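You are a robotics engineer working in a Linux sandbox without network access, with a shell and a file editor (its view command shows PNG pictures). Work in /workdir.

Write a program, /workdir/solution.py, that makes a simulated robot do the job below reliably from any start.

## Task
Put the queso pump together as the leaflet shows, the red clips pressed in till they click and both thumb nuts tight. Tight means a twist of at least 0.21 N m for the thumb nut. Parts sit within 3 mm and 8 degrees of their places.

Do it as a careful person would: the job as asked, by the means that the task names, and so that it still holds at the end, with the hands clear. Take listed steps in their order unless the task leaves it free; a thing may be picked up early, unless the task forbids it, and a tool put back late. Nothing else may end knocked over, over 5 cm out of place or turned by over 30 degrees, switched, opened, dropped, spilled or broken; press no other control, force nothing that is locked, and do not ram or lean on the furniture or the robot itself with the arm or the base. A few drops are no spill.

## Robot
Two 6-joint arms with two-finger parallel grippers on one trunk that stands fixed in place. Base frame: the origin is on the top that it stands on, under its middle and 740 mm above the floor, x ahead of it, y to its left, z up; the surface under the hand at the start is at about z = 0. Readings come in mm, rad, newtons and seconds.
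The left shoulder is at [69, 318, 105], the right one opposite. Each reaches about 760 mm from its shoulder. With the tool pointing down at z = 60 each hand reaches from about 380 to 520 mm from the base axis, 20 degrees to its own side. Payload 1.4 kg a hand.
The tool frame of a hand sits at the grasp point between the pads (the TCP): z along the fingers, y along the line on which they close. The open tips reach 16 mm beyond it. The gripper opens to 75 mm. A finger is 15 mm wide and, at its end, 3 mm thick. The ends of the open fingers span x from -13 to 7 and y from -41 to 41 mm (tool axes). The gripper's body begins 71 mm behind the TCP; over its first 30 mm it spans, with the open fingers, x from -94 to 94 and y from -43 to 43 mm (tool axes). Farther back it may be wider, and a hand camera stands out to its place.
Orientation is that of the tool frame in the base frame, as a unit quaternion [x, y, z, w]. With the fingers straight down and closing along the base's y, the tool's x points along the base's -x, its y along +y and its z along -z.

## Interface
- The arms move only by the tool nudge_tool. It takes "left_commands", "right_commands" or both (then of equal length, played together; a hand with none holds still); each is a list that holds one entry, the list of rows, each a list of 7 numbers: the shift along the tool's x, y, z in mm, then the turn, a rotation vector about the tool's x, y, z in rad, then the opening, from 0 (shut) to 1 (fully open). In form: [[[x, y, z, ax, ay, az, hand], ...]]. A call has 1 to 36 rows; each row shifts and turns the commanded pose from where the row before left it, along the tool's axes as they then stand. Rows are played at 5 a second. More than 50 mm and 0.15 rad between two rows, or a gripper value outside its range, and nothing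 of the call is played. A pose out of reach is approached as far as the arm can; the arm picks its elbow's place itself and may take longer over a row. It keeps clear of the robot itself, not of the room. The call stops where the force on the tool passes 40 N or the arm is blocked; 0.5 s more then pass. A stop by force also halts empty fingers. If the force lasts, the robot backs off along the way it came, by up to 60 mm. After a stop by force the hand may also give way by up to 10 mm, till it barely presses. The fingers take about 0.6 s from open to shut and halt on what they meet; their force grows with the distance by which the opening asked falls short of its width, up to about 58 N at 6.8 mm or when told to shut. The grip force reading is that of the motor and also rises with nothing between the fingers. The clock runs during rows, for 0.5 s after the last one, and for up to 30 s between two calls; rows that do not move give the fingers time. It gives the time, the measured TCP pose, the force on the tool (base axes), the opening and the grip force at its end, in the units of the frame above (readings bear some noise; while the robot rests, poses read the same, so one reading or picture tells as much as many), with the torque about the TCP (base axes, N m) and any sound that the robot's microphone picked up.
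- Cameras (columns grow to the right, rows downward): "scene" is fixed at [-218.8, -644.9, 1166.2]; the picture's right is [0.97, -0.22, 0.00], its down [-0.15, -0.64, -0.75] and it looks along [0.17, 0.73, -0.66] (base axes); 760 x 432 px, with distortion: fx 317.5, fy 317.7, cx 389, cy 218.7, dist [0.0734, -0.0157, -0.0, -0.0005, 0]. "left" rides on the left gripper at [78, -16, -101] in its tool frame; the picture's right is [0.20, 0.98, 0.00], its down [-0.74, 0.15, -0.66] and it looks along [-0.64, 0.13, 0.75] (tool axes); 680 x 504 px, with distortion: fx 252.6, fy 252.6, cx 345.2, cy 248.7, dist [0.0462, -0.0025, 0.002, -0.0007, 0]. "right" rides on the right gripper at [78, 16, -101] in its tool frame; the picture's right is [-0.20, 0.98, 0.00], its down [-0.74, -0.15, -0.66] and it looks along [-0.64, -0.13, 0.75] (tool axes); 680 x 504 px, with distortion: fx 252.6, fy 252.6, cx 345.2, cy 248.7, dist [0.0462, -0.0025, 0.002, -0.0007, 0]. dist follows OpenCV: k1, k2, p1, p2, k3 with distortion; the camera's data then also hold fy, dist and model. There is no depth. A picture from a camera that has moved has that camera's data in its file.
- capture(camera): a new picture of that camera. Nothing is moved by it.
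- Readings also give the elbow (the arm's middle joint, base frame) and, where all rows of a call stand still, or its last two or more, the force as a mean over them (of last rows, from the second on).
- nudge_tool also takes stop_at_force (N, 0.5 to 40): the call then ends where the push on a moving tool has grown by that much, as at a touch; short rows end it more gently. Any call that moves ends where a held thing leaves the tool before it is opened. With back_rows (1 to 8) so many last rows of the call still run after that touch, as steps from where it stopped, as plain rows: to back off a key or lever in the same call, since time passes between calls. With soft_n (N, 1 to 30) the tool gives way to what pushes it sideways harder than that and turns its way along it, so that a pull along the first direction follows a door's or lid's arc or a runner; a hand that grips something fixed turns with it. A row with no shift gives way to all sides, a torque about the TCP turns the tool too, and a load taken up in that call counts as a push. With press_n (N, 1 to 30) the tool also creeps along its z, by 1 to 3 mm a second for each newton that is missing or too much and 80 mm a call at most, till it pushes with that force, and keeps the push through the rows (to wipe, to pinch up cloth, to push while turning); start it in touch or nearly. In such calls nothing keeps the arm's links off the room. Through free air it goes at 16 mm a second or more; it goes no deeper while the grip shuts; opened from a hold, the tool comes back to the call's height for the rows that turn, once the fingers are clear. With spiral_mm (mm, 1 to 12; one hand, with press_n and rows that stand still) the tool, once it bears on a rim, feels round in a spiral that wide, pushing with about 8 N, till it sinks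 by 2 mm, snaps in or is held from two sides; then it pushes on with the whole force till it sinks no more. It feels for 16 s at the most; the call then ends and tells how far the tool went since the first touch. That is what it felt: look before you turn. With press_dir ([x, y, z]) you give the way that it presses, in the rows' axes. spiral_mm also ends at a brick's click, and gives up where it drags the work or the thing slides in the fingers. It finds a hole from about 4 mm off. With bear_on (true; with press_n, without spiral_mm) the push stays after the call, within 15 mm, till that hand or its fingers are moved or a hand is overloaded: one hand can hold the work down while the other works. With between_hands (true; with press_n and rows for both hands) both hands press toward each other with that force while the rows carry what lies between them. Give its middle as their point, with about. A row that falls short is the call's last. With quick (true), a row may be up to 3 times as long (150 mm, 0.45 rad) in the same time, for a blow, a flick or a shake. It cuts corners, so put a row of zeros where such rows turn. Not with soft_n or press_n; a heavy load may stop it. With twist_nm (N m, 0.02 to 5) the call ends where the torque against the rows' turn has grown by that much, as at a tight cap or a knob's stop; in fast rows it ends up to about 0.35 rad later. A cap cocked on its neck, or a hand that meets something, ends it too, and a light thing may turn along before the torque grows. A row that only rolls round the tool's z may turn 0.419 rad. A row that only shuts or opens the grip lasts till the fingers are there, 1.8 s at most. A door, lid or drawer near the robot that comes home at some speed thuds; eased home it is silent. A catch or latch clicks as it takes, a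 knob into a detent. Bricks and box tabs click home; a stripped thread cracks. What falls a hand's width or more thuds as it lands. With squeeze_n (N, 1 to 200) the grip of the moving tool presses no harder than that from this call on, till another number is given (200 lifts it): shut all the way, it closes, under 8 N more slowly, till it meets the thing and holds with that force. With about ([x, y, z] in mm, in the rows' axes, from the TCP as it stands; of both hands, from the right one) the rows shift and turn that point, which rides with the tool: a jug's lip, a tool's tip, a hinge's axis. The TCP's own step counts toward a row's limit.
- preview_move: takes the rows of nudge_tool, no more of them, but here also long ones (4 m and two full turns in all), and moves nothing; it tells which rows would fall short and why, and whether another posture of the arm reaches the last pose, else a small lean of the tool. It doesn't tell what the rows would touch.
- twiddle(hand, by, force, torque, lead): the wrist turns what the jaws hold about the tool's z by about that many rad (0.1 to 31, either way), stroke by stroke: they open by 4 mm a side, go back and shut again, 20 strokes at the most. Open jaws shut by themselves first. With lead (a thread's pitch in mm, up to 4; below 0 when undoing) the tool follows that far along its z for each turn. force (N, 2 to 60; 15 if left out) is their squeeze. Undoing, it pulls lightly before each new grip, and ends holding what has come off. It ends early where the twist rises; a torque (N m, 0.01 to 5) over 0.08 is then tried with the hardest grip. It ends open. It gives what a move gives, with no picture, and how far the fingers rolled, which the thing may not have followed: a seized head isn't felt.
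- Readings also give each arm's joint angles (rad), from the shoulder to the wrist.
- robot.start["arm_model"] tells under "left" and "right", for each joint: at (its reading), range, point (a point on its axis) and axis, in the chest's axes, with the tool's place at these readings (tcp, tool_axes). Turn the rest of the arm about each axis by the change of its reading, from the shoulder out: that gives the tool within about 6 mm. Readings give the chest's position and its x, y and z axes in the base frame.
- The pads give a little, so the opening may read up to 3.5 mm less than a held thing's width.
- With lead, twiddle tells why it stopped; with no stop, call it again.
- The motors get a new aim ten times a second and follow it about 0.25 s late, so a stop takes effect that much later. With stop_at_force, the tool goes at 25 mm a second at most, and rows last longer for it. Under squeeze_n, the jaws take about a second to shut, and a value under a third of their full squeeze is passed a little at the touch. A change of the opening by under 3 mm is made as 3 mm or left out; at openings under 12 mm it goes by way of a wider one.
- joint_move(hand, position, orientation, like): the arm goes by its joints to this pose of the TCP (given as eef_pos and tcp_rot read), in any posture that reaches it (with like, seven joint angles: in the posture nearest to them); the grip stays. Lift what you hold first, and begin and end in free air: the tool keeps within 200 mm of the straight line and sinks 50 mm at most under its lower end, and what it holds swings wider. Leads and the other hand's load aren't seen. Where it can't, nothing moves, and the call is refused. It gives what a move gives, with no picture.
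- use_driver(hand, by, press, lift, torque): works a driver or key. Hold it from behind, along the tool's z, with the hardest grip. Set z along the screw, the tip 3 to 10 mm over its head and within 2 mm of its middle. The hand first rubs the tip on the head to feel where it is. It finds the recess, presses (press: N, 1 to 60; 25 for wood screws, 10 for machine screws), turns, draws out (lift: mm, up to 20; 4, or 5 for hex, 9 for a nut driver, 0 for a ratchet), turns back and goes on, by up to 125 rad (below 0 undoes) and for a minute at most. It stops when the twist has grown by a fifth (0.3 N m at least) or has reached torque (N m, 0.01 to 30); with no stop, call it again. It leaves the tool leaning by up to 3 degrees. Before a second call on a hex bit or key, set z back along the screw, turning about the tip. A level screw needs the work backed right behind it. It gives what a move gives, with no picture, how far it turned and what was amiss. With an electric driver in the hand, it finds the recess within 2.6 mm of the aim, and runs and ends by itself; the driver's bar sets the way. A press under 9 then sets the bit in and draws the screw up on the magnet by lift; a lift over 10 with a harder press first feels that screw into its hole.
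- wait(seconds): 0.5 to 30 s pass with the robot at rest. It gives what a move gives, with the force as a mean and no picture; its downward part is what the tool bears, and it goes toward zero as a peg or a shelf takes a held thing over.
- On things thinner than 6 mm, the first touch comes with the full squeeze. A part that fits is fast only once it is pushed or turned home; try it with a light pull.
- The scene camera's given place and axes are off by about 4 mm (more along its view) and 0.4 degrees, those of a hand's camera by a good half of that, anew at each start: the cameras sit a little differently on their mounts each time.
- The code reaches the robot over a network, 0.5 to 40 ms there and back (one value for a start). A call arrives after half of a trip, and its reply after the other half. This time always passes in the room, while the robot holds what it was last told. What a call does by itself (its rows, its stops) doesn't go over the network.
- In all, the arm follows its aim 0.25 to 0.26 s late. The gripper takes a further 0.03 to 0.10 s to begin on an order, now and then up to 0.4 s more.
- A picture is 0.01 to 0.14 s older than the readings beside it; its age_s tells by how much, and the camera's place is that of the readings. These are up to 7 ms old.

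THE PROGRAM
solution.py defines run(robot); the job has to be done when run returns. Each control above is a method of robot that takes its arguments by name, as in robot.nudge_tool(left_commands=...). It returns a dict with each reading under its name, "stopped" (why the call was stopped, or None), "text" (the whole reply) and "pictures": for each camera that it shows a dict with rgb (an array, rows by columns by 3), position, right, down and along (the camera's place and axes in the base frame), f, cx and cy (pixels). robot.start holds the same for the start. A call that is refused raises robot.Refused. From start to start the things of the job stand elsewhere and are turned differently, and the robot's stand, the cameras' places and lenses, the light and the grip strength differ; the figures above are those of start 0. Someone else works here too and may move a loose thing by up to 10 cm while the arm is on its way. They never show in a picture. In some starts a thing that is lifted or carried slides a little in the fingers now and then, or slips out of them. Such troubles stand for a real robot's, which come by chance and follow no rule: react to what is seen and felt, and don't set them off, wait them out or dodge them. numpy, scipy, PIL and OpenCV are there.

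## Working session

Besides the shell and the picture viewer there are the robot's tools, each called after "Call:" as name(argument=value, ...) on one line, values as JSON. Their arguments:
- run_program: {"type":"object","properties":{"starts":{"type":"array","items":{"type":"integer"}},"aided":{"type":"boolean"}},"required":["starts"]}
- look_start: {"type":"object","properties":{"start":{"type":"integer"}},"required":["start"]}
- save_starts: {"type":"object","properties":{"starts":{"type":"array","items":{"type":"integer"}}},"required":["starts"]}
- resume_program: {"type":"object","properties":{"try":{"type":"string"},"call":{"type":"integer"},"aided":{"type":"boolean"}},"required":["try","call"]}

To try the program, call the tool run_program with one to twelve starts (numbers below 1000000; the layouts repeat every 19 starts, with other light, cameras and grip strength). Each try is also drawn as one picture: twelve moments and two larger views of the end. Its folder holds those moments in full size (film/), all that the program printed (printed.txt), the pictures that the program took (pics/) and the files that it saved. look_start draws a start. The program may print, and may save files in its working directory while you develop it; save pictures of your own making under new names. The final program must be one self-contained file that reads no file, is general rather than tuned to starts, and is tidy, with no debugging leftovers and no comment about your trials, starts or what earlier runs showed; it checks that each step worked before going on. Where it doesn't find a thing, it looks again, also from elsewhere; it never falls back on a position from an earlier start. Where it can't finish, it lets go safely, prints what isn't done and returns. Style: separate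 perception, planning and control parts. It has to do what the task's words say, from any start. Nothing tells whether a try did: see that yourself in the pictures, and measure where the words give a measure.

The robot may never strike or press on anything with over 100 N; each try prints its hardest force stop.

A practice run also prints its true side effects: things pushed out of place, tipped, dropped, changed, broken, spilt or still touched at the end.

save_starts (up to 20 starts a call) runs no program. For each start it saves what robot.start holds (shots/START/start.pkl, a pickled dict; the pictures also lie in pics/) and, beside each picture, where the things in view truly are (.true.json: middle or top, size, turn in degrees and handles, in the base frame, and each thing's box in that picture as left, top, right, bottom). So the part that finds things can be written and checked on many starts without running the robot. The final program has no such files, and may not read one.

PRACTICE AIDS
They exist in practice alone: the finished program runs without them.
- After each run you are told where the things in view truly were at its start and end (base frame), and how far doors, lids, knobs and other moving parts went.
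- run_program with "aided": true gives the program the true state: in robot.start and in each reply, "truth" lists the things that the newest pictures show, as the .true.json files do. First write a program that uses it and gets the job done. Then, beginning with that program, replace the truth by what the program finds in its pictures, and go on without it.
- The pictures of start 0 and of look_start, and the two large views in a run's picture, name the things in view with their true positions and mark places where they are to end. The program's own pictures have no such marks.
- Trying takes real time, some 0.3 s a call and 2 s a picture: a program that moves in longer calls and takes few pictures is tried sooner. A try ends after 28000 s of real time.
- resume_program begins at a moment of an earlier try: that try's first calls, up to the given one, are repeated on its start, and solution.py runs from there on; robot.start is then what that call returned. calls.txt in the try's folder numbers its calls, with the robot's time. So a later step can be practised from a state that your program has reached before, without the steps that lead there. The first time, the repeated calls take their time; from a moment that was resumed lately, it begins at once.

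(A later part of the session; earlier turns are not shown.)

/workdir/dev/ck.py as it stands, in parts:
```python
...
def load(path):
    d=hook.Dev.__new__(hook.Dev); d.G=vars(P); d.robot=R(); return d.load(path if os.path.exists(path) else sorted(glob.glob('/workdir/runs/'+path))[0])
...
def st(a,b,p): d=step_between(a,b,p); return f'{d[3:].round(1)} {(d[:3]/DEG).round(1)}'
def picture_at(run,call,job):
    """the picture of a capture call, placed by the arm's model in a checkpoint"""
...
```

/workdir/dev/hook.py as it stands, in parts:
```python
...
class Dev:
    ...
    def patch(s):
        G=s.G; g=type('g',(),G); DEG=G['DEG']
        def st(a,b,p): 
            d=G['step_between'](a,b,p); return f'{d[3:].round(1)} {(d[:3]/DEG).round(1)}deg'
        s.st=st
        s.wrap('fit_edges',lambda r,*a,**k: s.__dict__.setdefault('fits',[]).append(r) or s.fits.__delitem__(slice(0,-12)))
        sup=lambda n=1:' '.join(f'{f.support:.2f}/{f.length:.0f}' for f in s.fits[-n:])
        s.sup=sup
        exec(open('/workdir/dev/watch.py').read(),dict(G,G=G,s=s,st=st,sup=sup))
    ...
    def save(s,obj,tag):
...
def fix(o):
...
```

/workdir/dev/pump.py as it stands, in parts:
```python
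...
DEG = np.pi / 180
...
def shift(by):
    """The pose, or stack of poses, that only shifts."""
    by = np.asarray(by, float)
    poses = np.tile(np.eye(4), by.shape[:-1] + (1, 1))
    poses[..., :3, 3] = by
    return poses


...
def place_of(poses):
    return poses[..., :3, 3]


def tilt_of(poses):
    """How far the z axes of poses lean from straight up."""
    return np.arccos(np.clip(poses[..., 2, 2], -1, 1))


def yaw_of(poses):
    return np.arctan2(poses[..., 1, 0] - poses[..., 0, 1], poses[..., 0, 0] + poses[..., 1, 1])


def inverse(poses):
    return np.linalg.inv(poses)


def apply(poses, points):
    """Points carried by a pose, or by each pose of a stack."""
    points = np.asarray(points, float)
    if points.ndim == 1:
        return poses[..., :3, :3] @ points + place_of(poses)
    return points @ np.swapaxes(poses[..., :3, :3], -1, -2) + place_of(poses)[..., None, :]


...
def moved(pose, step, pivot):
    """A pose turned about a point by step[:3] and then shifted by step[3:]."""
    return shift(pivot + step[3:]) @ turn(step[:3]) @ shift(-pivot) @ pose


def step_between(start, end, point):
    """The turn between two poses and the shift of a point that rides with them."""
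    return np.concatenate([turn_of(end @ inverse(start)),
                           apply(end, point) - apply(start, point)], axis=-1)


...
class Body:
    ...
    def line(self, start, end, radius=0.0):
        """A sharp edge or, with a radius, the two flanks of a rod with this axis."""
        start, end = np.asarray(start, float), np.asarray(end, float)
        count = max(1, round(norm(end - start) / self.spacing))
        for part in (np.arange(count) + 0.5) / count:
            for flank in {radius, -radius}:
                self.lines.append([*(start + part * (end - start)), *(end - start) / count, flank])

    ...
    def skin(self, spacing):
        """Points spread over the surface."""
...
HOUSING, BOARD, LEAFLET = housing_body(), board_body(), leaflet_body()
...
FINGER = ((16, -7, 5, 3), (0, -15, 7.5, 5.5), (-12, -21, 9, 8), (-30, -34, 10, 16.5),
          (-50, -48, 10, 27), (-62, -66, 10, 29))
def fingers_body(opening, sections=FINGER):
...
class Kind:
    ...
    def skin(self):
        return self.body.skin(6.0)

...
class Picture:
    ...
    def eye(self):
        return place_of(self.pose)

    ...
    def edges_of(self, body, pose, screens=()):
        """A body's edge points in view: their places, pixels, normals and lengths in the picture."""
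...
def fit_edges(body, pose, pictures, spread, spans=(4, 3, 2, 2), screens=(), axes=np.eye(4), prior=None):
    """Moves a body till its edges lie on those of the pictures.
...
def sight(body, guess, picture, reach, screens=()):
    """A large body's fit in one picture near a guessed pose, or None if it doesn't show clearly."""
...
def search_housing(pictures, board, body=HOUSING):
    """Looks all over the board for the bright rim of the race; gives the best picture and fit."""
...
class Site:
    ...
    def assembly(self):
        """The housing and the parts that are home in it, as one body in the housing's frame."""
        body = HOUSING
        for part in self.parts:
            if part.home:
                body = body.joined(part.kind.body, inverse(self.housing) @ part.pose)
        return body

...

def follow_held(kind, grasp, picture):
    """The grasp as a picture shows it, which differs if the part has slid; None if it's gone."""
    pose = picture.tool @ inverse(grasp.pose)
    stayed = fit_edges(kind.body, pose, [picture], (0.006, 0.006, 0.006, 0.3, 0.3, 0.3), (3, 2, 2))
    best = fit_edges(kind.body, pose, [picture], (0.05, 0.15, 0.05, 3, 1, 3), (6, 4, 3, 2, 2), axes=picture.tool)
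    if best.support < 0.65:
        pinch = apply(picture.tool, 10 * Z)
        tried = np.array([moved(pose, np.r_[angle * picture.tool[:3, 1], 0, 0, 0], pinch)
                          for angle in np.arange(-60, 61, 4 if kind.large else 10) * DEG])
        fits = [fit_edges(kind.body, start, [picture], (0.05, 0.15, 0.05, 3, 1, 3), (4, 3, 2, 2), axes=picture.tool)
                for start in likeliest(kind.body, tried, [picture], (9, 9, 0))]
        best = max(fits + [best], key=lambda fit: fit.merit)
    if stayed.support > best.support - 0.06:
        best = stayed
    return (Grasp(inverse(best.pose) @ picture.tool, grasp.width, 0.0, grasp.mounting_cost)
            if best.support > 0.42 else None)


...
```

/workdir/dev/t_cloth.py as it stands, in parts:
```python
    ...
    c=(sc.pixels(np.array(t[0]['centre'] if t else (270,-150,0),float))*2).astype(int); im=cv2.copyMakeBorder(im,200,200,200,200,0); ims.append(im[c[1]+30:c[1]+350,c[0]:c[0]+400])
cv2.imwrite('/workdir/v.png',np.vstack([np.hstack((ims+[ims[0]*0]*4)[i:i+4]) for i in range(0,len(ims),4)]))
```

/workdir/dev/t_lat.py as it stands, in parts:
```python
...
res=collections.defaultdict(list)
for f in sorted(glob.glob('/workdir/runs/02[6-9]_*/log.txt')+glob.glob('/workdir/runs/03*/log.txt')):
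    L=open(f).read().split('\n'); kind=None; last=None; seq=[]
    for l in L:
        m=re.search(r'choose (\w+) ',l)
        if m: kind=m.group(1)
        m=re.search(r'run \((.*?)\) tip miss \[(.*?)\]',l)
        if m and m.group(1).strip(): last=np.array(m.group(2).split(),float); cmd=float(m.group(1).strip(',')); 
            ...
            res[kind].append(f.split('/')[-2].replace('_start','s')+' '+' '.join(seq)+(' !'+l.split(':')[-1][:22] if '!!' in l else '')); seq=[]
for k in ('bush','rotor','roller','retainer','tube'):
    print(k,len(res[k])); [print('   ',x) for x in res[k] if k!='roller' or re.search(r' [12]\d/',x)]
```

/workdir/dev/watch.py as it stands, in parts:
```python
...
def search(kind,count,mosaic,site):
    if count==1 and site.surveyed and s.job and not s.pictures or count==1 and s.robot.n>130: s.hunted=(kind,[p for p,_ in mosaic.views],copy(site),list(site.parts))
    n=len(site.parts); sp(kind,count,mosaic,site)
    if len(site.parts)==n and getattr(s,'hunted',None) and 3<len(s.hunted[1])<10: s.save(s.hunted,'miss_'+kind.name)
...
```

```bash
cd /workdir/dev && cat > t_x.py <<'EOF'
from ck import *
import re
out=[]
for d in sorted(glob.glob('/workdir/runs/03[1245]_*')):
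    run=d.split('/')[-1]
    ck=[f for f in sorted(os.listdir(d)) if 'picked_bush' in f]
    if not ck: continue
    job=fix(load(d+'/'+ck[0]))
    call=None; tries=[]; kind=None
    for l in open(d+'/log.txt'):
        m=re.search(r'choose (\w+) ',l)
        if m: kind=m.group(1)
        if 'follow_held' in l: call=int(l[1:].split()[0]); w=float(l.split(' w ')[1].split()[0])+1.5
        if '  housing' in l: hs=np.array(re.findall(r'\[([^\]]*)\]',l)[1].split(),float)
        m=re.search(r'run \((.*?)\) tip miss \[(.*?)\]',l)
        if m and kind in('bush','roller','tube','clip','rotor','retainer'):
            v=np.array(m.group(2).split(),float)
            if not m.group(1).strip(): v0=v; continue
            cmd=float(m.group(1).strip(','))
            if cmd<12: tries.append(dict(call=call,kind=kind,w=w,steps=[],v0=v0,hs=hs))
            tries[-1]['steps'].append((cmd,v))
    for t in tries:
        try: p=picture_at(run,t['call'],job)
        except Exception as e: continue
        way=dict(bush=49.3,roller=29,tube=16,clip=16,rotor=40.3,retainer=15.3)[t['kind']]
        for cmd,v in t['steps']:
            T=shift(v-t['v0'])@p.tool
            depth=-v[2]-3.5; short=min(cmd-3.5,way)-depth
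            for y in (72,-72):
                q=apply(inverse(T),apply(job.site.housing,(0,y,116))+t['hs'])
                out.append((run,t['kind'],depth,short,q[0],abs(q[1])-t['w']/2,q[2]))
pickle.dump(out,open('/workdir/dev/studs.pkl','wb'))
import matplotlib; matplotlib.use('Agg'); import matplotlib.pyplot as plt
A=np.array([o[2:] for o in out]); fig,ax=plt.subplots(2,2,figsize=(14,10))
for a,(y0,y1) in zip(ax.ravel(),((-30,-3),(-3,10),(10,24),(24,36))):
    m=(A[:,3]>y0)&(A[:,3]<=y1)&(A[:,4]<0); st_=(A[:,1]>3.2)&(A[:,0]>10)
    a.plot(A[m&~st_,2],A[m&~st_,4],'g.'); a.plot(A[m&st_,2],A[m&st_,4],'rx'); a.set_title(f'{y0}..{y1} outside pad'); a.set_xlim(-110,40); a.set_ylim(-5,-85); a.grid()
    a.plot([f[1] for f in FINGER]+[-92,-92],[f[0] for f in FINGER]+[-62,-71],'k-')
fig.savefig('/workdir/v.png',dpi=85)
EOF
OMP_NUM_THREADS=1 python3 t_x.py
```

```text
Traceback (most recent call last):
  File "/workdir/dev/t_x.py", line 33, in <module>
    import matplotlib; matplotlib.use('Agg'); import matplotlib.pyplot as plt
    ^^^^^^^^^^^^^^^^^
ModuleNotFoundError: No module named 'matplotlib'
```

View /workdir/v.png

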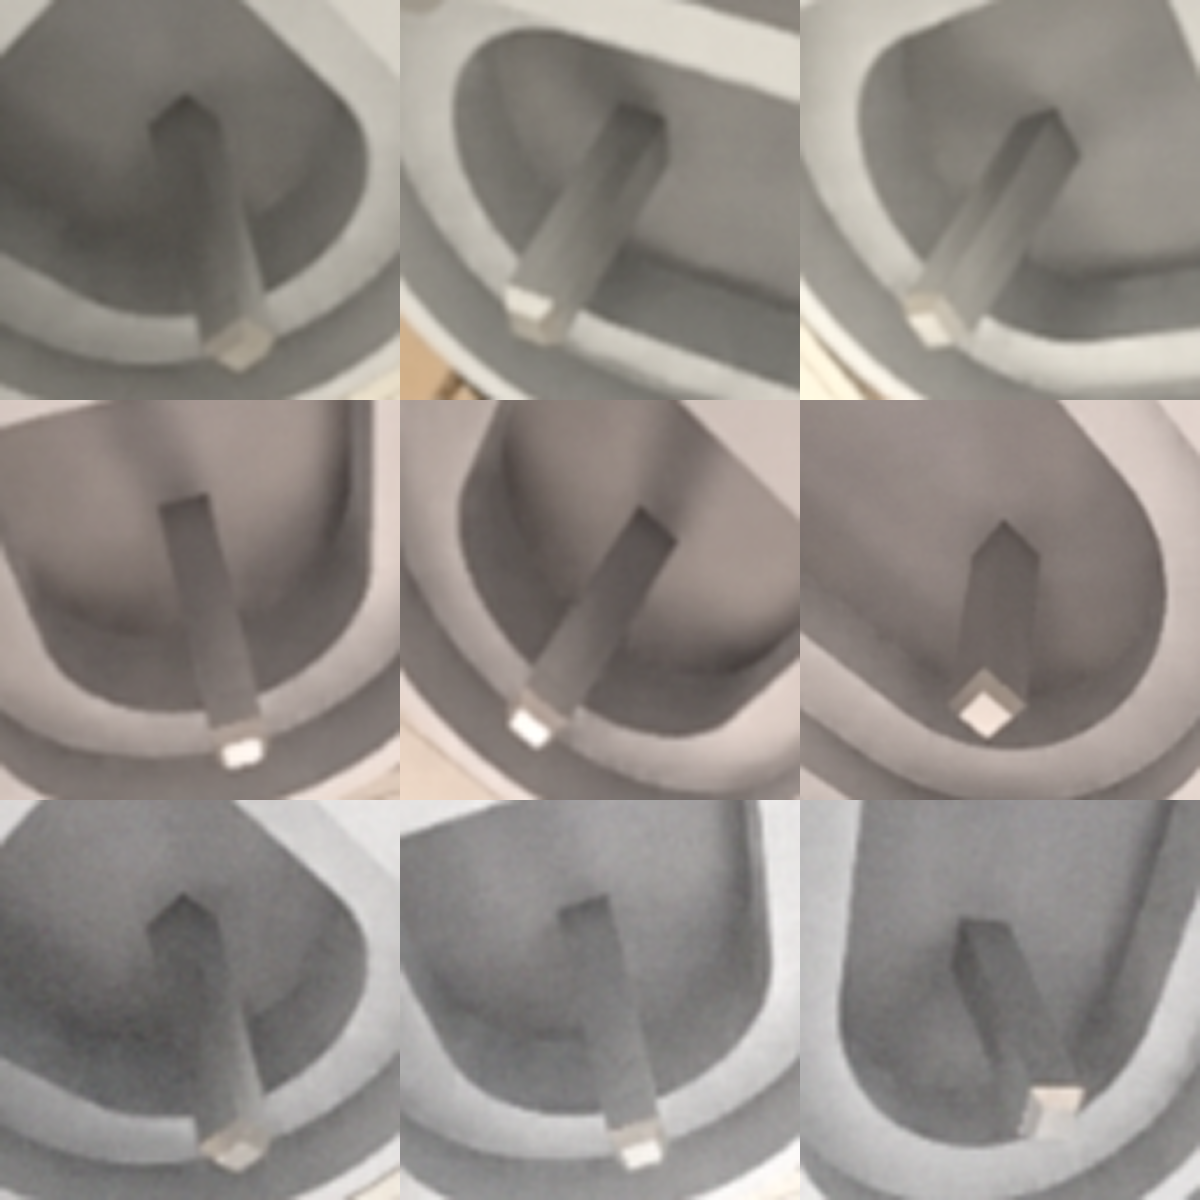

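```bash
cd /workdir/dev && cat > t_y.py <<'EOF'
from ck import *
out=pickle.load(open('studs.pkl','rb'))
A=np.array([o[2:] for o in out]); tiles=[]
stuck=(A[:,1]>3.2)&(A[:,0]>10)
for y0,y1 in ((-30,-3),(-3,10),(10,24),(24,36)):
    im=np.full((400,640,3),255,'u1'); px=lambda x,z:(int((x+115)*4),int((z+90)*4.4))
    for x in range(-110,41,10): cv2.line(im,px(x,-90),px(x,0),(225,225,225)); cv2.putText(im,str(x),px(x-3,-1),0,0.33,(0,0,0))
    for z in range(-80,0,10): cv2.line(im,px(-115,z),px(45,z),(225,225,225)); cv2.putText(im,str(z),px(-114,z),0,0.35,(0,0,0))
    pts=[(f[1],f[0]) for f in FINGER]+[(-92,-62),(-92,-71)]
    cv2.polylines(im,[np.array([px(*p) for p in pts])],False,(0,0,0))
    m=(A[:,3]>y0)&(A[:,3]<=y1)
    for a,s in zip(A[m],stuck[m]): cv2.circle(im,px(a[2],a[4]),4 if s else 2,(0,0,255) if s else (0,150,0),1 if s else -1)
    cv2.putText(im,f'{y0}..{y1} outside pad',(300,20),0,0.6,(0,0,0)); tiles.append(im)
cv2.imwrite('/workdir/v.png',np.vstack([np.hstack(tiles[:2]),np.hstack(tiles[2:])]))
for o,s in zip(out,stuck):
    if s and o[6]<-15 and o[4]<10 and o[5]<40: print(o[0],o[1],np.round(o[2:],0))
EOF
OMP_NUM_THREADS=1 python3 t_y.py
```

```text
031_start214 tube [  13.    3. -110.   24.  -42.]
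031_start216 roller [ 26.   3. -91.  23. -23.]
031_start219 bush [ 35.  10. -63.  18. -41.]
031_start220 bush [ 32.   3. -62.  18. -42.]
031_start220 bush [ 33.  12. -63.  19. -43.]
031_start225 bush [ 31.   4. -62.  17. -40.]
031_start225 bush [ 32.  14. -62.  17. -42.]
031_start228 tube [  12.    4. -109.   22.  -41.]
032_start231 bush [ 33.  12. -60.  22. -44.]
032_start231 bush [ 43.   6. -60.  23. -54.]
032_start234 bush [ 35.  10. -65.  18. -43.]
032_start244 bush [ 34.  11. -62.  17. -41.]
032_start244 bush [ 35.  10. -64.  20. -43.]
032_start244 roller [ 21.   4. -87.  21. -34.]
032_start244 roller [ 23.   6. -87.  23. -35.]
032_start249 roller [ 23.   6. -95.  -4. -17.]
034_start238 bush [ 35.  10. -62.  19. -42.]
034_start239 roller [ 25.   4. -87.  23. -20.]
034_start264 bush [ 37.   8. -67.   0. -45.]
035_start242 roller [ 25.   4. -91.  22. -24.]
035_start263 bush [ 30.   5. -59.  18. -38.]
035_start263 bush [ 33.  12. -60.  20. -41.]
035_start263 bush [ 44.   6. -57.  21. -51.]
035_start264 bush [ 37.   8. -70.   1. -45.]
035_start264 bush [ 46.   4. -71.   0. -53.]
```

View /workdir/v.png

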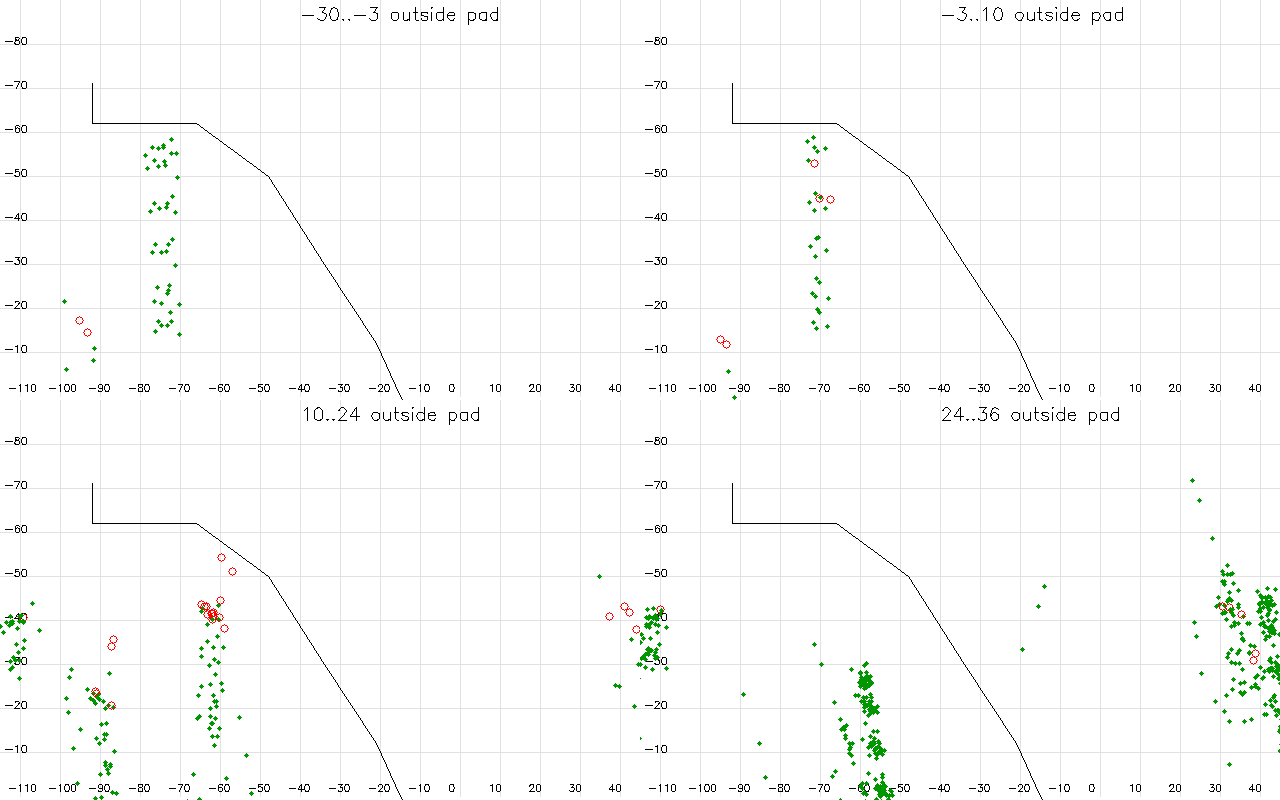

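```bash
cd /workdir/dev && sed -n 105,175p ../src/50_terrain.py; cat > t_x.py <<'EOF'
from ck import *
import re
HULL=((16,-7,5,3),(-30,-54,8,18.3))
def depth_in(body,pts):
    planes,firsts=body.faces
    d=planes[:,:3]@pts.T+planes[:,3:]
    return (-np.maximum.reduceat(d,firsts)).max(0)
from functools import lru_cache
@lru_cache(None)
def pts(w,sec): return fingers_body(w,sec).skin(1.5)
out=[]
for d in sorted(glob.glob('/workdir/runs/03[1245]_*')):
    run=d.split('/')[-1]
    ck=[f for f in sorted(os.listdir(d)) if 'picked_bush' in f]
    if not ck: continue
    job=fix(load(d+'/'+ck[0]))
    call=None; tries=[]; kind=None
    for l in open(d+'/log.txt'):
        m=re.search(r'choose (\w+) ',l)
        if m: kind=m.group(1)
        if 'follow_held' in l: call=int(l[1:].split()[0]); w=float(l.split(' w ')[1].split()[0])+1.5
        if '  housing' in l: hs=np.array(re.findall(r'\[([^\]]*)\]',l)[1].split(),float)
        m=re.search(r'run \((.*?)\) tip miss \[(.*?)\]',l)
        if m and kind in('bush','roller'):
            v=np.array(m.group(2).split(),float)
            if not m.group(1).strip(): v0=v; continue
            cmd=float(m.group(1).strip(','))
            if cmd<12: tries.append(dict(call=call,kind=kind,w=w,steps=[],v0=v0,hs=hs))
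            tries[-1]['steps'].append((cmd,v))
    for t in tries:
        try: p=picture_at(run,t['call'],job)
        except Exception as e: continue
        way=dict(bush=49.3,roller=29)[t['kind']]
        cmd,v=t['steps'][-1]
        T=shift(v-t['v0'])@p.tool; depth=-v[2]-3.5; short=min(cmd-3.5,way)-depth
        if depth<12: continue
        H=inverse(shift(t['hs'])@job.site.housing)@T
        r=[]
        for sec in (FINGER[:4],HULL):
            q=pts(round(t['w']),sec); dd=depth_in(HOUSING,apply(H,q)); r+=[dd.max(),q[dd.argmax()]]
        out.append((r[2],f"{run} {t['kind']} depth {depth:.0f} short {short:.1f} model {r[0]:.1f} hull {r[2]:.1f} at {r[3].round()}"))
for _,t in sorted(out,reverse=True)[:45]: print(t)
EOF
OMP_NUM_THREADS=1 python3 t_x.py
```

```text
class Navigator:
    """Tells for one arm which postures are free, and finds paths between them."""

    TRANSIT = 14
    RISE = 10.0

    def __init__(self, model, terrain):
        self.model, self.terrain = model, terrain

    def free(self, joints, opening, gap, above=None, load=None, to_robot=None):
        """For each posture, whether the hand and the points of its load keep a gap to all else."""
        above, to_robot = gap if above is None else above, to_robot or 2.5 + gap / 2
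        frames = [(self.model.foot @ frame).astype('f4') for frame in link_frames(joints)]
        wrist = np.stack([apply(frames[2], (150, 0, 40)), place_of(frames[3]), place_of(frames[4]),
                          apply(frames[4], (0, 0, 55))], axis=1)
        ends, rest = hand_points(self.model.side, round(opening))
        free = self.terrain.clears(wrist, 42, 40)
        for points, beside, over in ((rest, gap + 6, above + 2), (ends, gap, above), (load, gap + 2, above)):
            if points is not None and free.any():
                turns = np.swapaxes(frames[6][free, :3, :3], 1, 2)
                points = points.astype('f4') @ turns + frames[6][free, None, :3, 3]
                free[free] = self.terrain.clears(points, beside, over)
        free[free] = self.elbow_room(joints[free], opening) > to_robot
        return free

    def elbow_room(self, joints, opening):
        """The hand's gap to the robot's body.  The robot judges that by its motors, and halts if there is none."""
        model, gaps = self.model, np.full(len(joints), 99.0)
        near = to_pillars(place_of(model.tool(joints))) < 290 if len(joints) else []
        if np.any(near):
            ends, rest = hand_points(model.side, round(opening))
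            hand = np.vstack([ends[::12], rest[::2]])
            gaps[near] = np.minimum(gap_to_robot(model.side, joints[near] - model.errors[:6], hand),
                                    gap_to_robot(model.side, joints[near], hand) + 6)
        return gaps

    def in_reach(self, joints, room=0.05):
        """Whether postures keep off the joints' limits, and the wrist off the arm's own axis."""
        with np.errstate(invalid='ignore'):
            return (self.model.room(joints) > room) & (wrist_out(joints) > 45) & (joints[..., 2] > -1.05)

    def above(self, tool, height, opening):
        """The posture at a height over a pose, or as near to that as the arm gets."""
        postures = self.model.solve(shift(np.outer(np.arange(0, height + 1, 5), way_up(tool))) @ tool)
        postures = postures[:max(np.cumprod(self.in_reach(postures, 0.03)).sum(), 1)]
        gaps = self.elbow_room(postures, opening)
        return postures[np.cumprod(gaps >= min(gaps[0], 4)).sum() - 1]

    def aloft(self, postures, opening, gap, load):
        """Whether postures are fit to travel in: free, and above any part that was moved unseen."""
        tips = apply(self.model.tool(postures), FINGERTIP)
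        return tips[:, 2].min() > self.terrain.strays + gap and self.free(postures, opening, gap, load=load).all()

    def ascent(self, joints, opening, load):
        """Postures that lead up from one, and aside if need be, until there is room to travel."""
        path = [joints]
        while len(path) < 25:
            if self.aloft(path[-1][None], opening, self.TRANSIT, load):
                return path
            path.append(self.step_up(path[-1], opening, load))
        for by in (20, 40, 70):
            for count in range(4, len(path), 3):
                aside = self.model.solve(shift(lifted(ring(by, around(8)), 0)) @ self.model.tool(path[count]))
                for posture in aside[self.in_reach(aside, 0.02)]:
                    if self.aloft(np.array([posture]), opening, self.TRANSIT, load):
                        return path[:count + 1] + [posture]
        return path[:8]

    def step_up(self, joints, opening, load):
        """A posture a little higher: straight up if that can be, else tilted or farther from the robot's body."""
        model, wanted = self.model, 3 + self.TRANSIT / 2
034_start241 roller depth 29 short -0.1 model -2.2 hull 4.1 at [-28. -18.  -5.]
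031_start220 roller depth 30 short -0.7 model -2.8 hull 3.8 at [-27. -19.  -3.]
035_start242 roller depth 23 short 5.8 model -0.3 hull 3.6 at [-18.  10.   5.]
034_start242 bush depth 48 short 0.8 model -0.7 hull 3.6 at [-21.  26.   2.]
032_start248 roller depth 27 short 1.6 model -1.5 hull 3.3 at [-20. -10.   4.]
035_start263 bush depth 44 short 5.8 model -3.0 hull 3.1 at [-54. -35. -30.]
031_start230 roller depth 31 short -1.7 model -1.9 hull 2.7 at [-24. -18.  -1.]
032_start249 roller depth 23 short 6.3 model -1.2 hull 2.7 at [-19. -12.   4.]
032_start235 roller depth 27 short 1.7 model -2.3 hull 2.5 at [-23. -10.   1.]
031_start222 bush depth 48 short 0.8 model -2.2 hull 2.5 at [-39.  31. -15.]
034_start240 bush depth 50 short -0.4 model 0.4 hull 2.4 at [-27.  27.  -3.]
034_start267 roller depth 27 short 1.6 model -3.4 hull 2.4 at [-26.  10.  -2.]
034_start238 roller depth 25 short 4.0 model -2.5 hull 2.2 at [-23.  10.   1.]
031_start225 roller depth 27 short -0.1 model -2.0 hull 2.2 at [-21. -17.   2.]
034_start263 bush depth 49 short 0.3 model -2.3 hull 2.2 at [-20. -25.   3.]
034_start265 roller depth 31 short -1.7 model -1.6 hull 2.1 at [-27. -20.  -4.]
032_start248 bush depth 48 short 1.5 model -2.2 hull 2.0 at [-24.  26.  -1.]
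035_start241 bush depth 48 short 1.5 model -1.8 hull 2.0 at [-22.  25.   1.]
031_start213 roller depth 27 short 2.0 model -3.4 hull 2.0 at [-23.  10.   1.]
035_start242 roller depth 25 short 3.7 model -3.7 hull 1.9 at [-24.  10.  -1.]
032_start231 bush depth 43 short 6.2 model -2.1 hull 1.8 at [-20. -25.   3.]
032_start233 roller depth 28 short 1.2 model -0.9 hull 1.8 at [-29.  10.  -5.]
034_start263 roller depth 24 short 4.8 model -3.7 hull 1.8 at [-23.  10.   1.]
034_start242 roller depth 29 short 0.3 model -2.2 hull 1.8 at [-24.  10.  -1.]
031_start223 roller depth 26 short 2.7 model -3.7 hull 1.8 at [-23.  10.   1.]
035_start268 roller depth 29 short 0.4 model -1.3 hull 1.8 at [-25. -18.  -2.]
035_start239 roller depth 27 short 2.1 model -3.6 hull 1.7 at [-23.  10.   1.]
032_start249 roller depth 29 short -0.1 model -1.7 hull 1.7 at [-21.  10.  -0.]
031_start221 bush depth 50 short -0.5 model -2.9 hull 1.6 at [-39. -31. -15.]
034_start265 roller depth 27 short 2.0 model -3.9 hull 1.6 at [-23.  10.   1.]
031_start214 roller depth 26 short 1.0 model -2.3 hull 1.6 at [-22.  18.   1.]
035_start242 bush depth 46 short 3.0 model -3.2 hull 1.4 at [-36. -30. -13.]
032_start232 roller depth 26 short 2.5 model -4.3 hull 1.4 at [-24.  10.  -1.]
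031_start220 bush depth 48 short 1.2 model 0.6 hull 1.4 at [-24.  26.  -0.]
031_start230 bush depth 49 short 0.3 model 0.6 hull 1.3 at [-27. -27.  -3.]
035_start268 roller depth 30 short -1.3 model -3.2 hull 1.3 at [-24.  18.  -1.]
032_start244 roller depth 30 short -0.7 model -2.3 hull 1.2 at [-23. -16.   0.]
032_start237 roller depth 29 short 0.0 model -3.1 hull 1.2 at [-27. -19.  -3.]
031_start223 bush depth 48 short 1.7 model -2.5 hull 1.1 at [-20. -25.   3.]
034_start266 roller depth 30 short -1.3 model -0.5 hull 1.1 at [-22. -17.   1.]
034_start240 roller depth 26 short 2.5 model -4.6 hull 1.0 at [-21.  10.   2.]
034_start265 bush depth 47 short 1.9 model -0.9 hull 1.0 at [-22. -26.   1.]
034_start267 roller depth 28 short 0.6 model -3.8 hull 1.0 at [-23.  10.   1.]
034_start238 bush depth 49 short 0.5 model -2.6 hull 1.0 at [-20. -25.   3.]
032_start237 bush depth 47 short 2.0 model -1.9 hull 1.0 at [-37.  30. -14.]
```

```bash
cd /workdir/dev && cat > t_x.py <<'EOF'
from ck import *
from PIL import Image
run='035_start263'
job=fix(load(f'/workdir/runs/{run}/ck_0076_picked_bush.pkl')); site=job.site
print(place_of(site.housing),yaw_of(site.housing)/DEG,tilt_of(site.housing)/DEG)
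body=site.assembly(); tiles=[]
pics=[picture_at(run,c,job) for c in (108,113,115,117,119,121,123)]
for p in pics:
    f=sight(body,site.housing,p,50)
    print(p.eye.round(),p.opening, f and (round(f.support,2),round(f.length),st(site.housing,f.pose,70*Z)))
    im=p.rgb.copy()
    for pose,col in ((site.housing,(255,0,0)),)+(((f.pose,(0,255,0)),) if f else ()):
        for u in p.edges_of(body,pose)[1]: im[int(u[1]),int(u[0])]=col
    tiles.append(cv2.resize(im,(453,336),interpolation=cv2.INTER_AREA))
tiles+= [tiles[0]*0]*2
Image.fromarray(np.vstack([np.hstack(tiles[i:i+3]) for i in (0,3,6)])).save('/workdir/v.png')
for ps in (pics[1:4],pics[1:]):
    s=[sight(body,site.housing,p,50) for p in ps]+[search_housing(ps,site.board,body)[1]]
    for seen in filter(None,s):
        step = step_between(site.housing, seen.pose, place_of(site.housing)) * (0, 0, 1, 1, 1, 0)
        start = moved(site.housing, step, place_of(site.housing))
        f=fit_edges(body, start, ps, (0.01, 0.01, 0.2, 30, 30, 1), (8, 6, 4, 3, 2, 2)); print(len(ps),f'{f.support:.2f}',st(site.housing,f.pose,70*Z))
EOF
OMP_NUM_THREADS=1 python3 t_x.py
```

```text
[229.52  81.55  11.17] 91.67963824481063 1.7898958433934313
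[286. 118. 226.] 33.6 (np.float64(0.81), 2446, '[ 5.   2.4 -0.2] [-0.5 -0.2 -3. ]')
[188. 184. 309.] 33.6 (np.float64(0.89), 1856, '[3.6 2.2 1.2] [-0.4  0.2 -3.1]')
[ 11. 205. 261.] 33.6 (np.float64(0.85), 1590, '[ 3.3 10.7 -6. ] [ 2.2  0.7 -2.4]')
[159. 165. 311.] 33.6 (np.float64(0.9), 1998, '[ 4.3  4.7 -0.4] [ 0.   0.7 -3. ]')
[ 58. 103. 331.] 33.6 (np.float64(0.91), 1722, '[4.2 2.9 0.3] [ 0.2  0.1 -3.3]')
[ 17. 258. 210.] 33.6 (np.float64(0.85), 1358, '[3.2 1.3 1.6] [-0.3  0.5 -3.1]')
[376. 256. 277.] 33.6 (np.float64(0.88), 2406, '[ 4.1  3.1 -0.2] [-0.2  0.  -3.1]')
3 0.21 [15.6  4.1 -2.4] [-0.7 -0.4 -2.1]
3 0.23 [13.6 16.3  0.3] [ 0.6  0.7 -2.6]
3 0.18 [16.3  8.7 -0.6] [ 0.4 -1.3 -2.8]
3 0.18 [16.5  8.7 -0.8] [ 0.4 -1.2 -2.7]
6 0.25 [15.7  5.  -1.7] [-0.6  0.6 -2.9]
6 0.22 [12.8 16.6  0.1] [ 0.6  0.4 -2.7]
6 0.23 [14.7  8.3 -0.5] [ 0.1  0.8 -4.4]
6 0.23 [19.4  9.2  1.1] [ 0.1 -0.6 -2.8]
6 0.26 [13.8  3.7 -0.9] [-0.2  0.4 -3.3]
6 0.21 [15.4  6.8 -1.3] [ 0.3 -0.3 -3.3]
6 0.21 [15.6  6.7 -1.4] [ 0.4 -0.4 -3.3]
```

View /workdir/v.png

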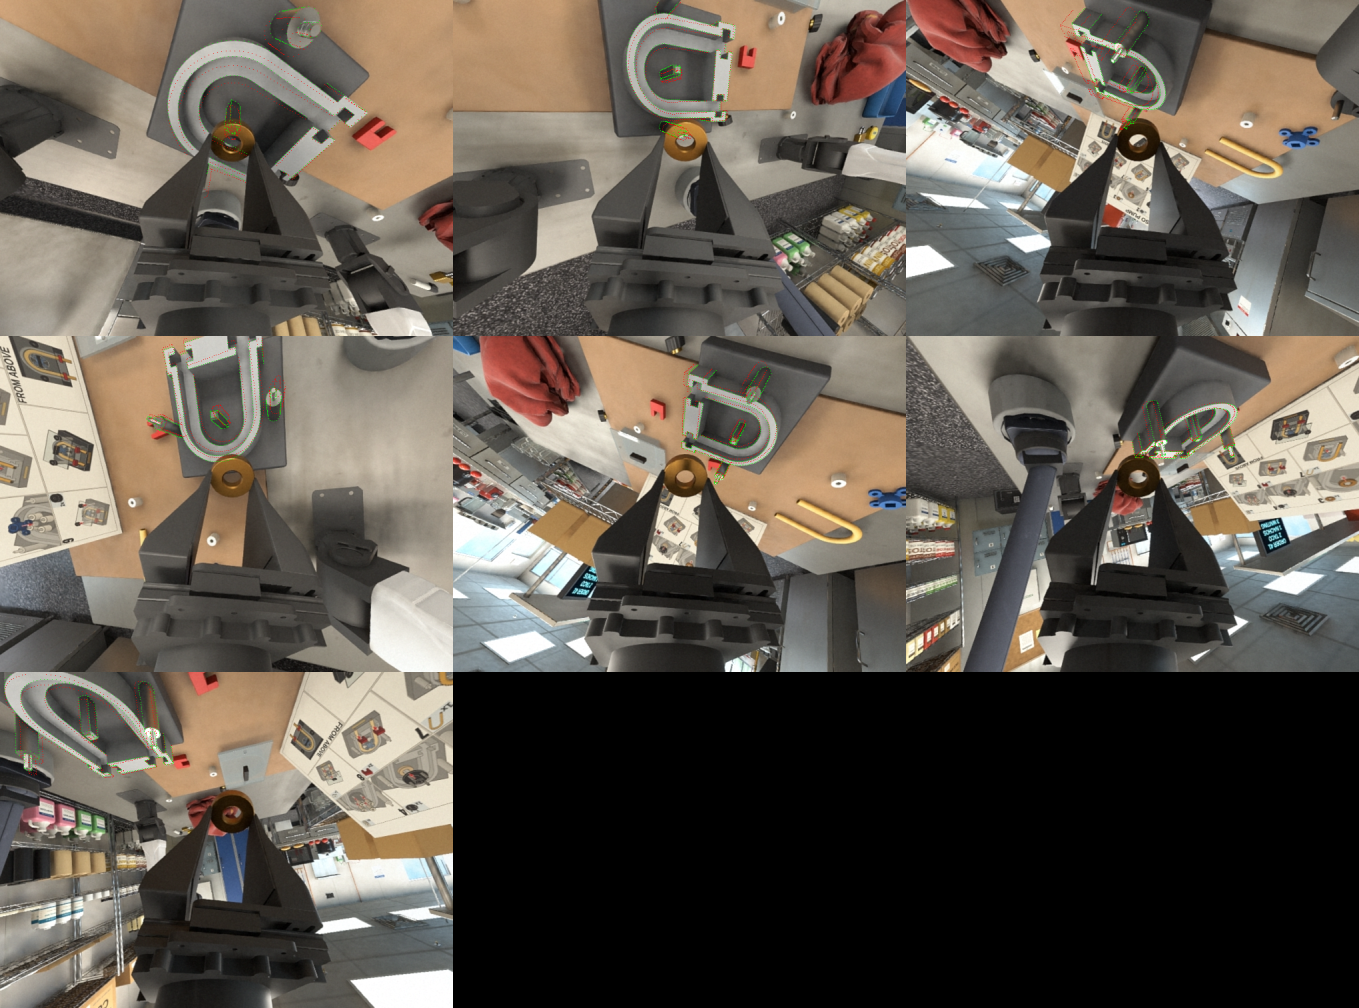

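```bash
cd /workdir && grep -n "step_between" src/*.py | grep -v "def step" | cut -c1-150; grep -A5 "^def step_between" src/10_geometry.py; for n in 262 239 264 268 242 241 269; do echo "== $n"; awk '/choose tube/{p=1} /DONE tube/{p=0} p' runs/035_start$n/log.txt | grep "run (1\|run (2\|at seat\|!!\|places\|wiggle" | sed 's/deg F/ F/; s/\[.ov.*//' | cut -c1-125 | uniq; done
```

```text
src/40_picture.py:183:        strain = np.r_[step_between(prior, pose, body.middle), nudges.ravel()]
src/42_housing.py:102:        misses = step_between(seen @ shift(points), expected @ shift(points), np.zeros(3))
src/42_housing.py:106:        steps = [step_between(guess, self.poses[body], np.zeros(3)) for body, guess in self.guesses.items()]
src/48_tracking.py:19:        in_place = norm(step_between(site.housing, fit.pose, 100 * Z)[3:5]) < 2.5
src/48_tracking.py:24:    step = step_between(site.housing, fit.pose, 70 * Z) * (0, 0, 1, 1, 1, 0)
src/48_tracking.py:93:    step = step_between(planned, found, kind.body.middle) * (0, 1, 0, 1, 0, 1)
src/82_finding.py:108:            step = step_between(site.housing, seen.pose, place_of(site.housing)) * (0, 0, 1, 1, 1, 0)
src/85_handling.py:23:        return sum(norm(step_between(other, tool, FINGERTIP) * (90, 90, 90, 1, 1, 1)) < 45 for other in self.tried)
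src/85_handling.py:123:            if norm(step_between(planned, reach.tool, FINGERTIP) * (60, 60, 60, 1, 1, 1)) < 16:
src/85_handling.py:202:            miss = step_between(wanted, held.pose, kind.lowest(wanted))
src/85_handling.py:242:            miss = step_between(part.pose, fit.pose, kind.body.middle)
src/85_handling.py:271:        if norm(step_between(np.eye(4), change, nut.middle)[3:]) > 8:
def step_between(start, end, point):
    """The turn between two poses and the shift of a point that rides with them."""
    return np.concatenate([turn_of(end @ inverse(start)),
                           apply(end, point) - apply(start, point)], axis=-1)


== 262
[327 554s] places 54 left cost 3.4 seat None w 14/28 at [147. 545.  29.] lean 10
[341 579s] places 3 left cost 0.2 seat 0 w 14/28 at [217. 388.  86.] lean 1
[350 595s]   run (11.5,) tip miss [ 3.7  2.1 -5.8] [ 0.1 -1.3 -0. ] F [ 0.8 -1.6  5.5]
[351 600s]   wiggle (3,) [218.2 387.1  93.5] F [0.6 1.1 0.6]
[352 601s]   run (21.5,) tip miss [  4.7  -0.9 -18.7] [-0.  -1.1 -0.1] F [1.9 0.7 6.7]
[353 603s]   run (19.0,) tip miss [  2.1  -1.4 -18.4] [ 0.4 -0.7 -0.5] F [-2.5  0.8 -1. ]
[360 614s]  at seat tube 0.87 [-4.  -0.  -0.2] [-0.   0.   0.6]deg 
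[364 623s]  at seat tube 0.88 [-3.7  0.1  0.2] [-0.2 -0.1  0.6]deg 
[364 623s] !! tube: it lies 3.7 mm and 0 degrees from its seat
[372 636s] places 3 left cost 1.4 seat 0 w 14/21 at [219. 309.  88.] lean 0
[382 652s]   run (11.5,) tip miss [ -0.7  -1.1 -12.6] [-0.2 -0.1  0. ] F [-0.5  0.2  1.4]
[383 654s]   run (21.5,) tip miss [ -1.   -1.5 -18.9] [-0.1 -0.   0.2] F [1.8 1.8 4.8]
[384 655s]   run (19.0,) tip miss [ -3.5  -1.1 -18.8] [-0.2  0.1  0.3] F [-2.2  0.4 -1. ]
[391 665s]  at seat tube 0.77 [-0.3 -0.7  0.1] [-0.3 -0.2  0.2]deg 
== 239
[306 585s] places 3 left cost 0.2 seat 0 w 14/28 at [212. 388.  89.] lean 1
[319 607s]   run (11.5,) tip miss [ -0.3   0.3 -12.5] [-0.1  0.   0.1] F [ 0.1 -1.   0.1]
[320 609s]   run (21.5,) tip miss [  0.4   0.4 -20. ] [ 0.  -0.1 -0. ] F [1.2 0.7 3.6]
[321 610s]   run (19.0,) tip miss [ -1.9  -0.  -19.5] [-0.   0.1  0. ] F [-1.8  0.2 -0.8]
[328 621s]  at seat tube 0.80 [-2.5  0.3  0.4] [-0.4 -0.4  0.2]deg 
[332 630s]  at seat tube 0.82 [-2.6  0.3  0.2] [-0.3 -0.2  0.1]deg 
[332 630s] !! tube: it lies 2.7 mm and 0 degrees from its seat
[340 644s] places 3 left cost 0.2 seat 0 w 14/28 at [209. 308.  88.] lean 0
[349 658s]   run (11.5,) tip miss [ 1.2 -0.1 -9.9] [-0.2 -0.4  0.4] F [ 0.  -0.3  1.9]
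[350 660s]   run (21.5,) tip miss [  1.3  -0.3 -18.7] [-0.2 -0.6  0.2] F [-0.3 -1.2  2.4]
[351 661s]   run (19.0,) tip miss [ -1.4  -0.2 -18.9] [-0.2  0.   0.3] F [-1.9  0.2 -2. ]
[358 672s]  at seat tube 0.79 [1.1 0.2 0.3] [-0.  -0.3 -0. ]deg 
== 264
[233 397s] places 3 left cost 0.2 seat 0 w 14/28 at [263. 236.  91.] lean 2
[237 406s] !! tube: it is no longer in line with its seat
[240 410s] places 3 left cost 0.3 seat 0 w 14/28 at [262. 233.  93.] lean 8
[246 420s]   run (11.5,) tip miss [ -0.7   1.6 -11.3] [-0.1  0.5  0. ] F [ 0.3 -0.3  0.7]
[247 422s]   run (21.5,) tip miss [  0.    0.8 -21. ] [-0.1  0.5 -0.1] F [0.8 0.  1.7]
[248 423s]   run (19.0,) tip miss [ -0.7   0.3 -20. ] [-0.   0.7 -0. ] F [-0.8 -0.3 -1.5]
[255 433s]  at seat tube 0.87 [ 0.4 -0.3  0.2] [ 0.1  0.2 -0.7]deg 
== 268
[336 605s] places 57 left cost 4.4 seat None w 14/28 at [168. 100.  29.] lean 1
[350 633s] places 3 left cost 0.2 seat 0 w 14/28 at [378. 221.  87.] lean 10
[359 653s]   run (11.5,) tip miss [ -0.3  -0.5 -11.9] [0.2 0.2 0. ] F [-0.6  0.3  1.2]
[360 655s]   run (21.5,) tip miss [  0.6  -0.5 -19.2] [ 0.3 -0.  -0. ] F [ 2.1 -0.3  4.8]
[361 656s]   run (19.0,) tip miss [  0.7  -0.3 -18.6] [ 0.3 -0.1 -0. ] F [ 0.7  0.5 -0.9]
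[368 667s]  at seat tube 0.72 [ 0.3 -0.7  1. ] [ 0.   0.1 -0.1]deg 
== 242
[307 556s] places 3 left cost 0.2 seat 0 w 14/28 at [220. 315.  87.] lean 1
[316 572s]   run (11.5,) tip miss [  0.6   0.9 -11.4] [-0.2  0.1  0. ] F [ 0.6 -0.8  0.4]
[317 574s]   run (21.5,) tip miss [  1.    1.7 -19.6] [ 0.1 -0.2  0.2] F [-1.6 -2.   1.9]
[318 575s]   run (19.0,) tip miss [ -1.    0.7 -18.1] [ 0.2 -0.1 -0.2] F [-1.5  0.  -2. ]
[325 586s]  at seat tube 0.84 [-0.8  0.5  0.3] [-0.2 -0.2 -0.5]deg 
== 241
[353 673s] places 3 left cost 0.7 seat 0 w 14/26 at [213. 392.  87.] lean 0
[368 698s]   run (11.5,) tip miss [ 3.7  1.2 -9.8] [ 0.2 -1.  -0.5] F [ 0.9 -0.2  2.5]
[369 700s]   run (21.5,) tip miss [  4.4   1.  -19.9] [ 0.1 -1.2 -0.6] F [ 1.7 -0.2  3.4]
[370 702s]   run (19.0,) tip miss [  1.6  -0.1 -19.7] [-0.3 -0.3 -0.3] F [-1.9 -0.2 -1.5]
[377 712s]  at seat tube 0.75 [-3.8  0.5 -0.4] [ 0.1 -0.1  0.4]deg 
[381 721s]  at seat tube 0.77 [-2.8  1.3 -0.7] [ 0.2 -0.2  0.5]deg 
[381 721s] !! tube: it lies 3.2 mm and 0 degrees from its seat
[389 733s] places 3 left cost 0.2 seat 0 w 14/28 at [211. 314.  89.] lean 0
[401 752s]   run (11.5,) tip miss [  0.6  -0.3 -10.6] [ 0.2 -0.1  0. ] F [ 0.7 -0.6  0.3]
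[402 754s]   run (21.5,) tip miss [  1.3   0.1 -16.4] [ 0.2 -0.4  0. ] F [ 1.4 -1.1  8.2]
[403 758s]   wiggle (3,) [211.8 311.8  91.9] F [0.2 1.3 3.9]
[404 763s]   wiggle (5,) [211.5 312.4  91.6] F [-1.6  1.4  3.3]
[405 767s]   wiggle (7,) [211.2 313.7  91.3] F [-1.5  0.4  3.4]
[405 767s] !! tube: it sticks 3 mm above its seat
[408 770s] places 3 left cost 0.2 seat 0 w 14/28 at [211. 313.  89.] lean 1
[418 785s]   run (11.5,) tip miss [  0.8  -0.2 -11.6] [ 0.  -0.2 -0. ] F [ 0.2 -0.4  0.7]
[419 786s]   run (21.5,) tip miss [  0.7  -0.3 -17.1] [ 0.  -0.3 -0.2] F [ 1.4 -0.1  8.6]
[420 788s]   run (19.0,) tip miss [ -1.7  -0.5 -16.8] [ 0.   0.  -0.2] F [-1.  -0.6  0.4]
[426 801s]  at seat tube 0.75 [-4.2 -0.9 -0.1] [-0.9 -0.2 -0.1]deg 
[431 807s]  at seat tube 0.76 [-6. -1. -0.] [-0.8 -0.5  0. ]deg 
[431 807s] !! tube: it lies 6.0 mm and 1 degrees from its seat
[439 818s] places 3 left cost 0.2 seat 0 w 14/28 at [215. 393.  90.] lean 10
[454 841s]   run (11.5,) tip miss [ -0.7  -1.3 -13.3] [-0.   0.3 -0.1] F [ 0.5 -0.1  0. ]
[455 842s]   run (21.5,) tip miss [ -0.3  -1.3 -19.4] [-0.1  0.   0. ] F [ 1.2 -1.   2.7]
[456 844s]   run (19.0,) tip miss [ -1.2  -1.9 -19.5] [-0.1 -0.   0.1] F [-2.6  2.2 -0.9]
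[463 854s]  at seat tube 0.66 [-0.1 -0.5 -0.1] [0.1 0.4 0.3]deg 
== 269
[307 568s] places 59 left cost 3.5 seat None w 14/28 at [103. 567.  29.] lean 19
[320 592s] places 3 left cost 0.7 seat 0 w 14/26 at [200. 395.  86.] lean 1
[336 618s]   run (11.5,) tip miss [  2.6   0.7 -10.1] [ 0.1 -1.1 -0.1] F [0.7 0.6 0.8]
[337 620s]   run (21.5,) tip miss [  4.7   1.2 -18.6] [ 0.1 -1.7 -0.3] F [ 1.1 -0.9  3.4]
[337 620s] !! tube: it has gone down beside its seat
[340 622s] places 3 left cost 0.7 seat 0 w 14/26 at [200. 396.  85.] lean 3
[347 633s]   run (11.5,) tip miss [  2.4   0.8 -10.4] [-0.  -0.8 -0.3] F [0.  1.  1.9]
[348 635s]   run (21.5,) tip miss [  1.5   0.4 -17.7] [-0.2 -0.6 -0.1] F [0.7 0.3 7.7]
[349 636s]   run (19.0,) tip miss [ -0.8  -0.4 -17.4] [-0.2 -0.2  0.2] F [-1.8  0.   0.4]
[355 646s]  at seat tube 0.86 [-2.4  0.2 -0.1] [-0.4 -0.2  0.7]deg 
[359 655s]  at seat tube 0.88 [-2.9  0.2 -0. ] [ 0.1 -0.1  0.7]deg 
[359 655s] !! tube: it lies 2.9 mm and 0 degrees from its seat
[368 668s] places 3 left cost 0.2 seat 0 w 14/28 at [205. 317.  90.] lean 0
[383 692s]   run (11.5,) tip miss [  1.2   0.3 -10.8] [-0.  -0.3  0.2] F [-0.2  0.6  1.4]
[384 693s]   run (21.5,) tip miss [  1.1   0.2 -20.2] [-0.  -0.3  0. ] F [0.7 0.7 2.8]
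[385 695s]   run (19.0,) tip miss [ -1.2   0.4 -19.1] [-0.  -0.1  0.2] F [-0.9 -0.3 -1.7]
[392 705s]  at seat tube 0.52 [ 0.5 -0.7 -2.3] [ 0.4 -0.6  0.7]deg 
```

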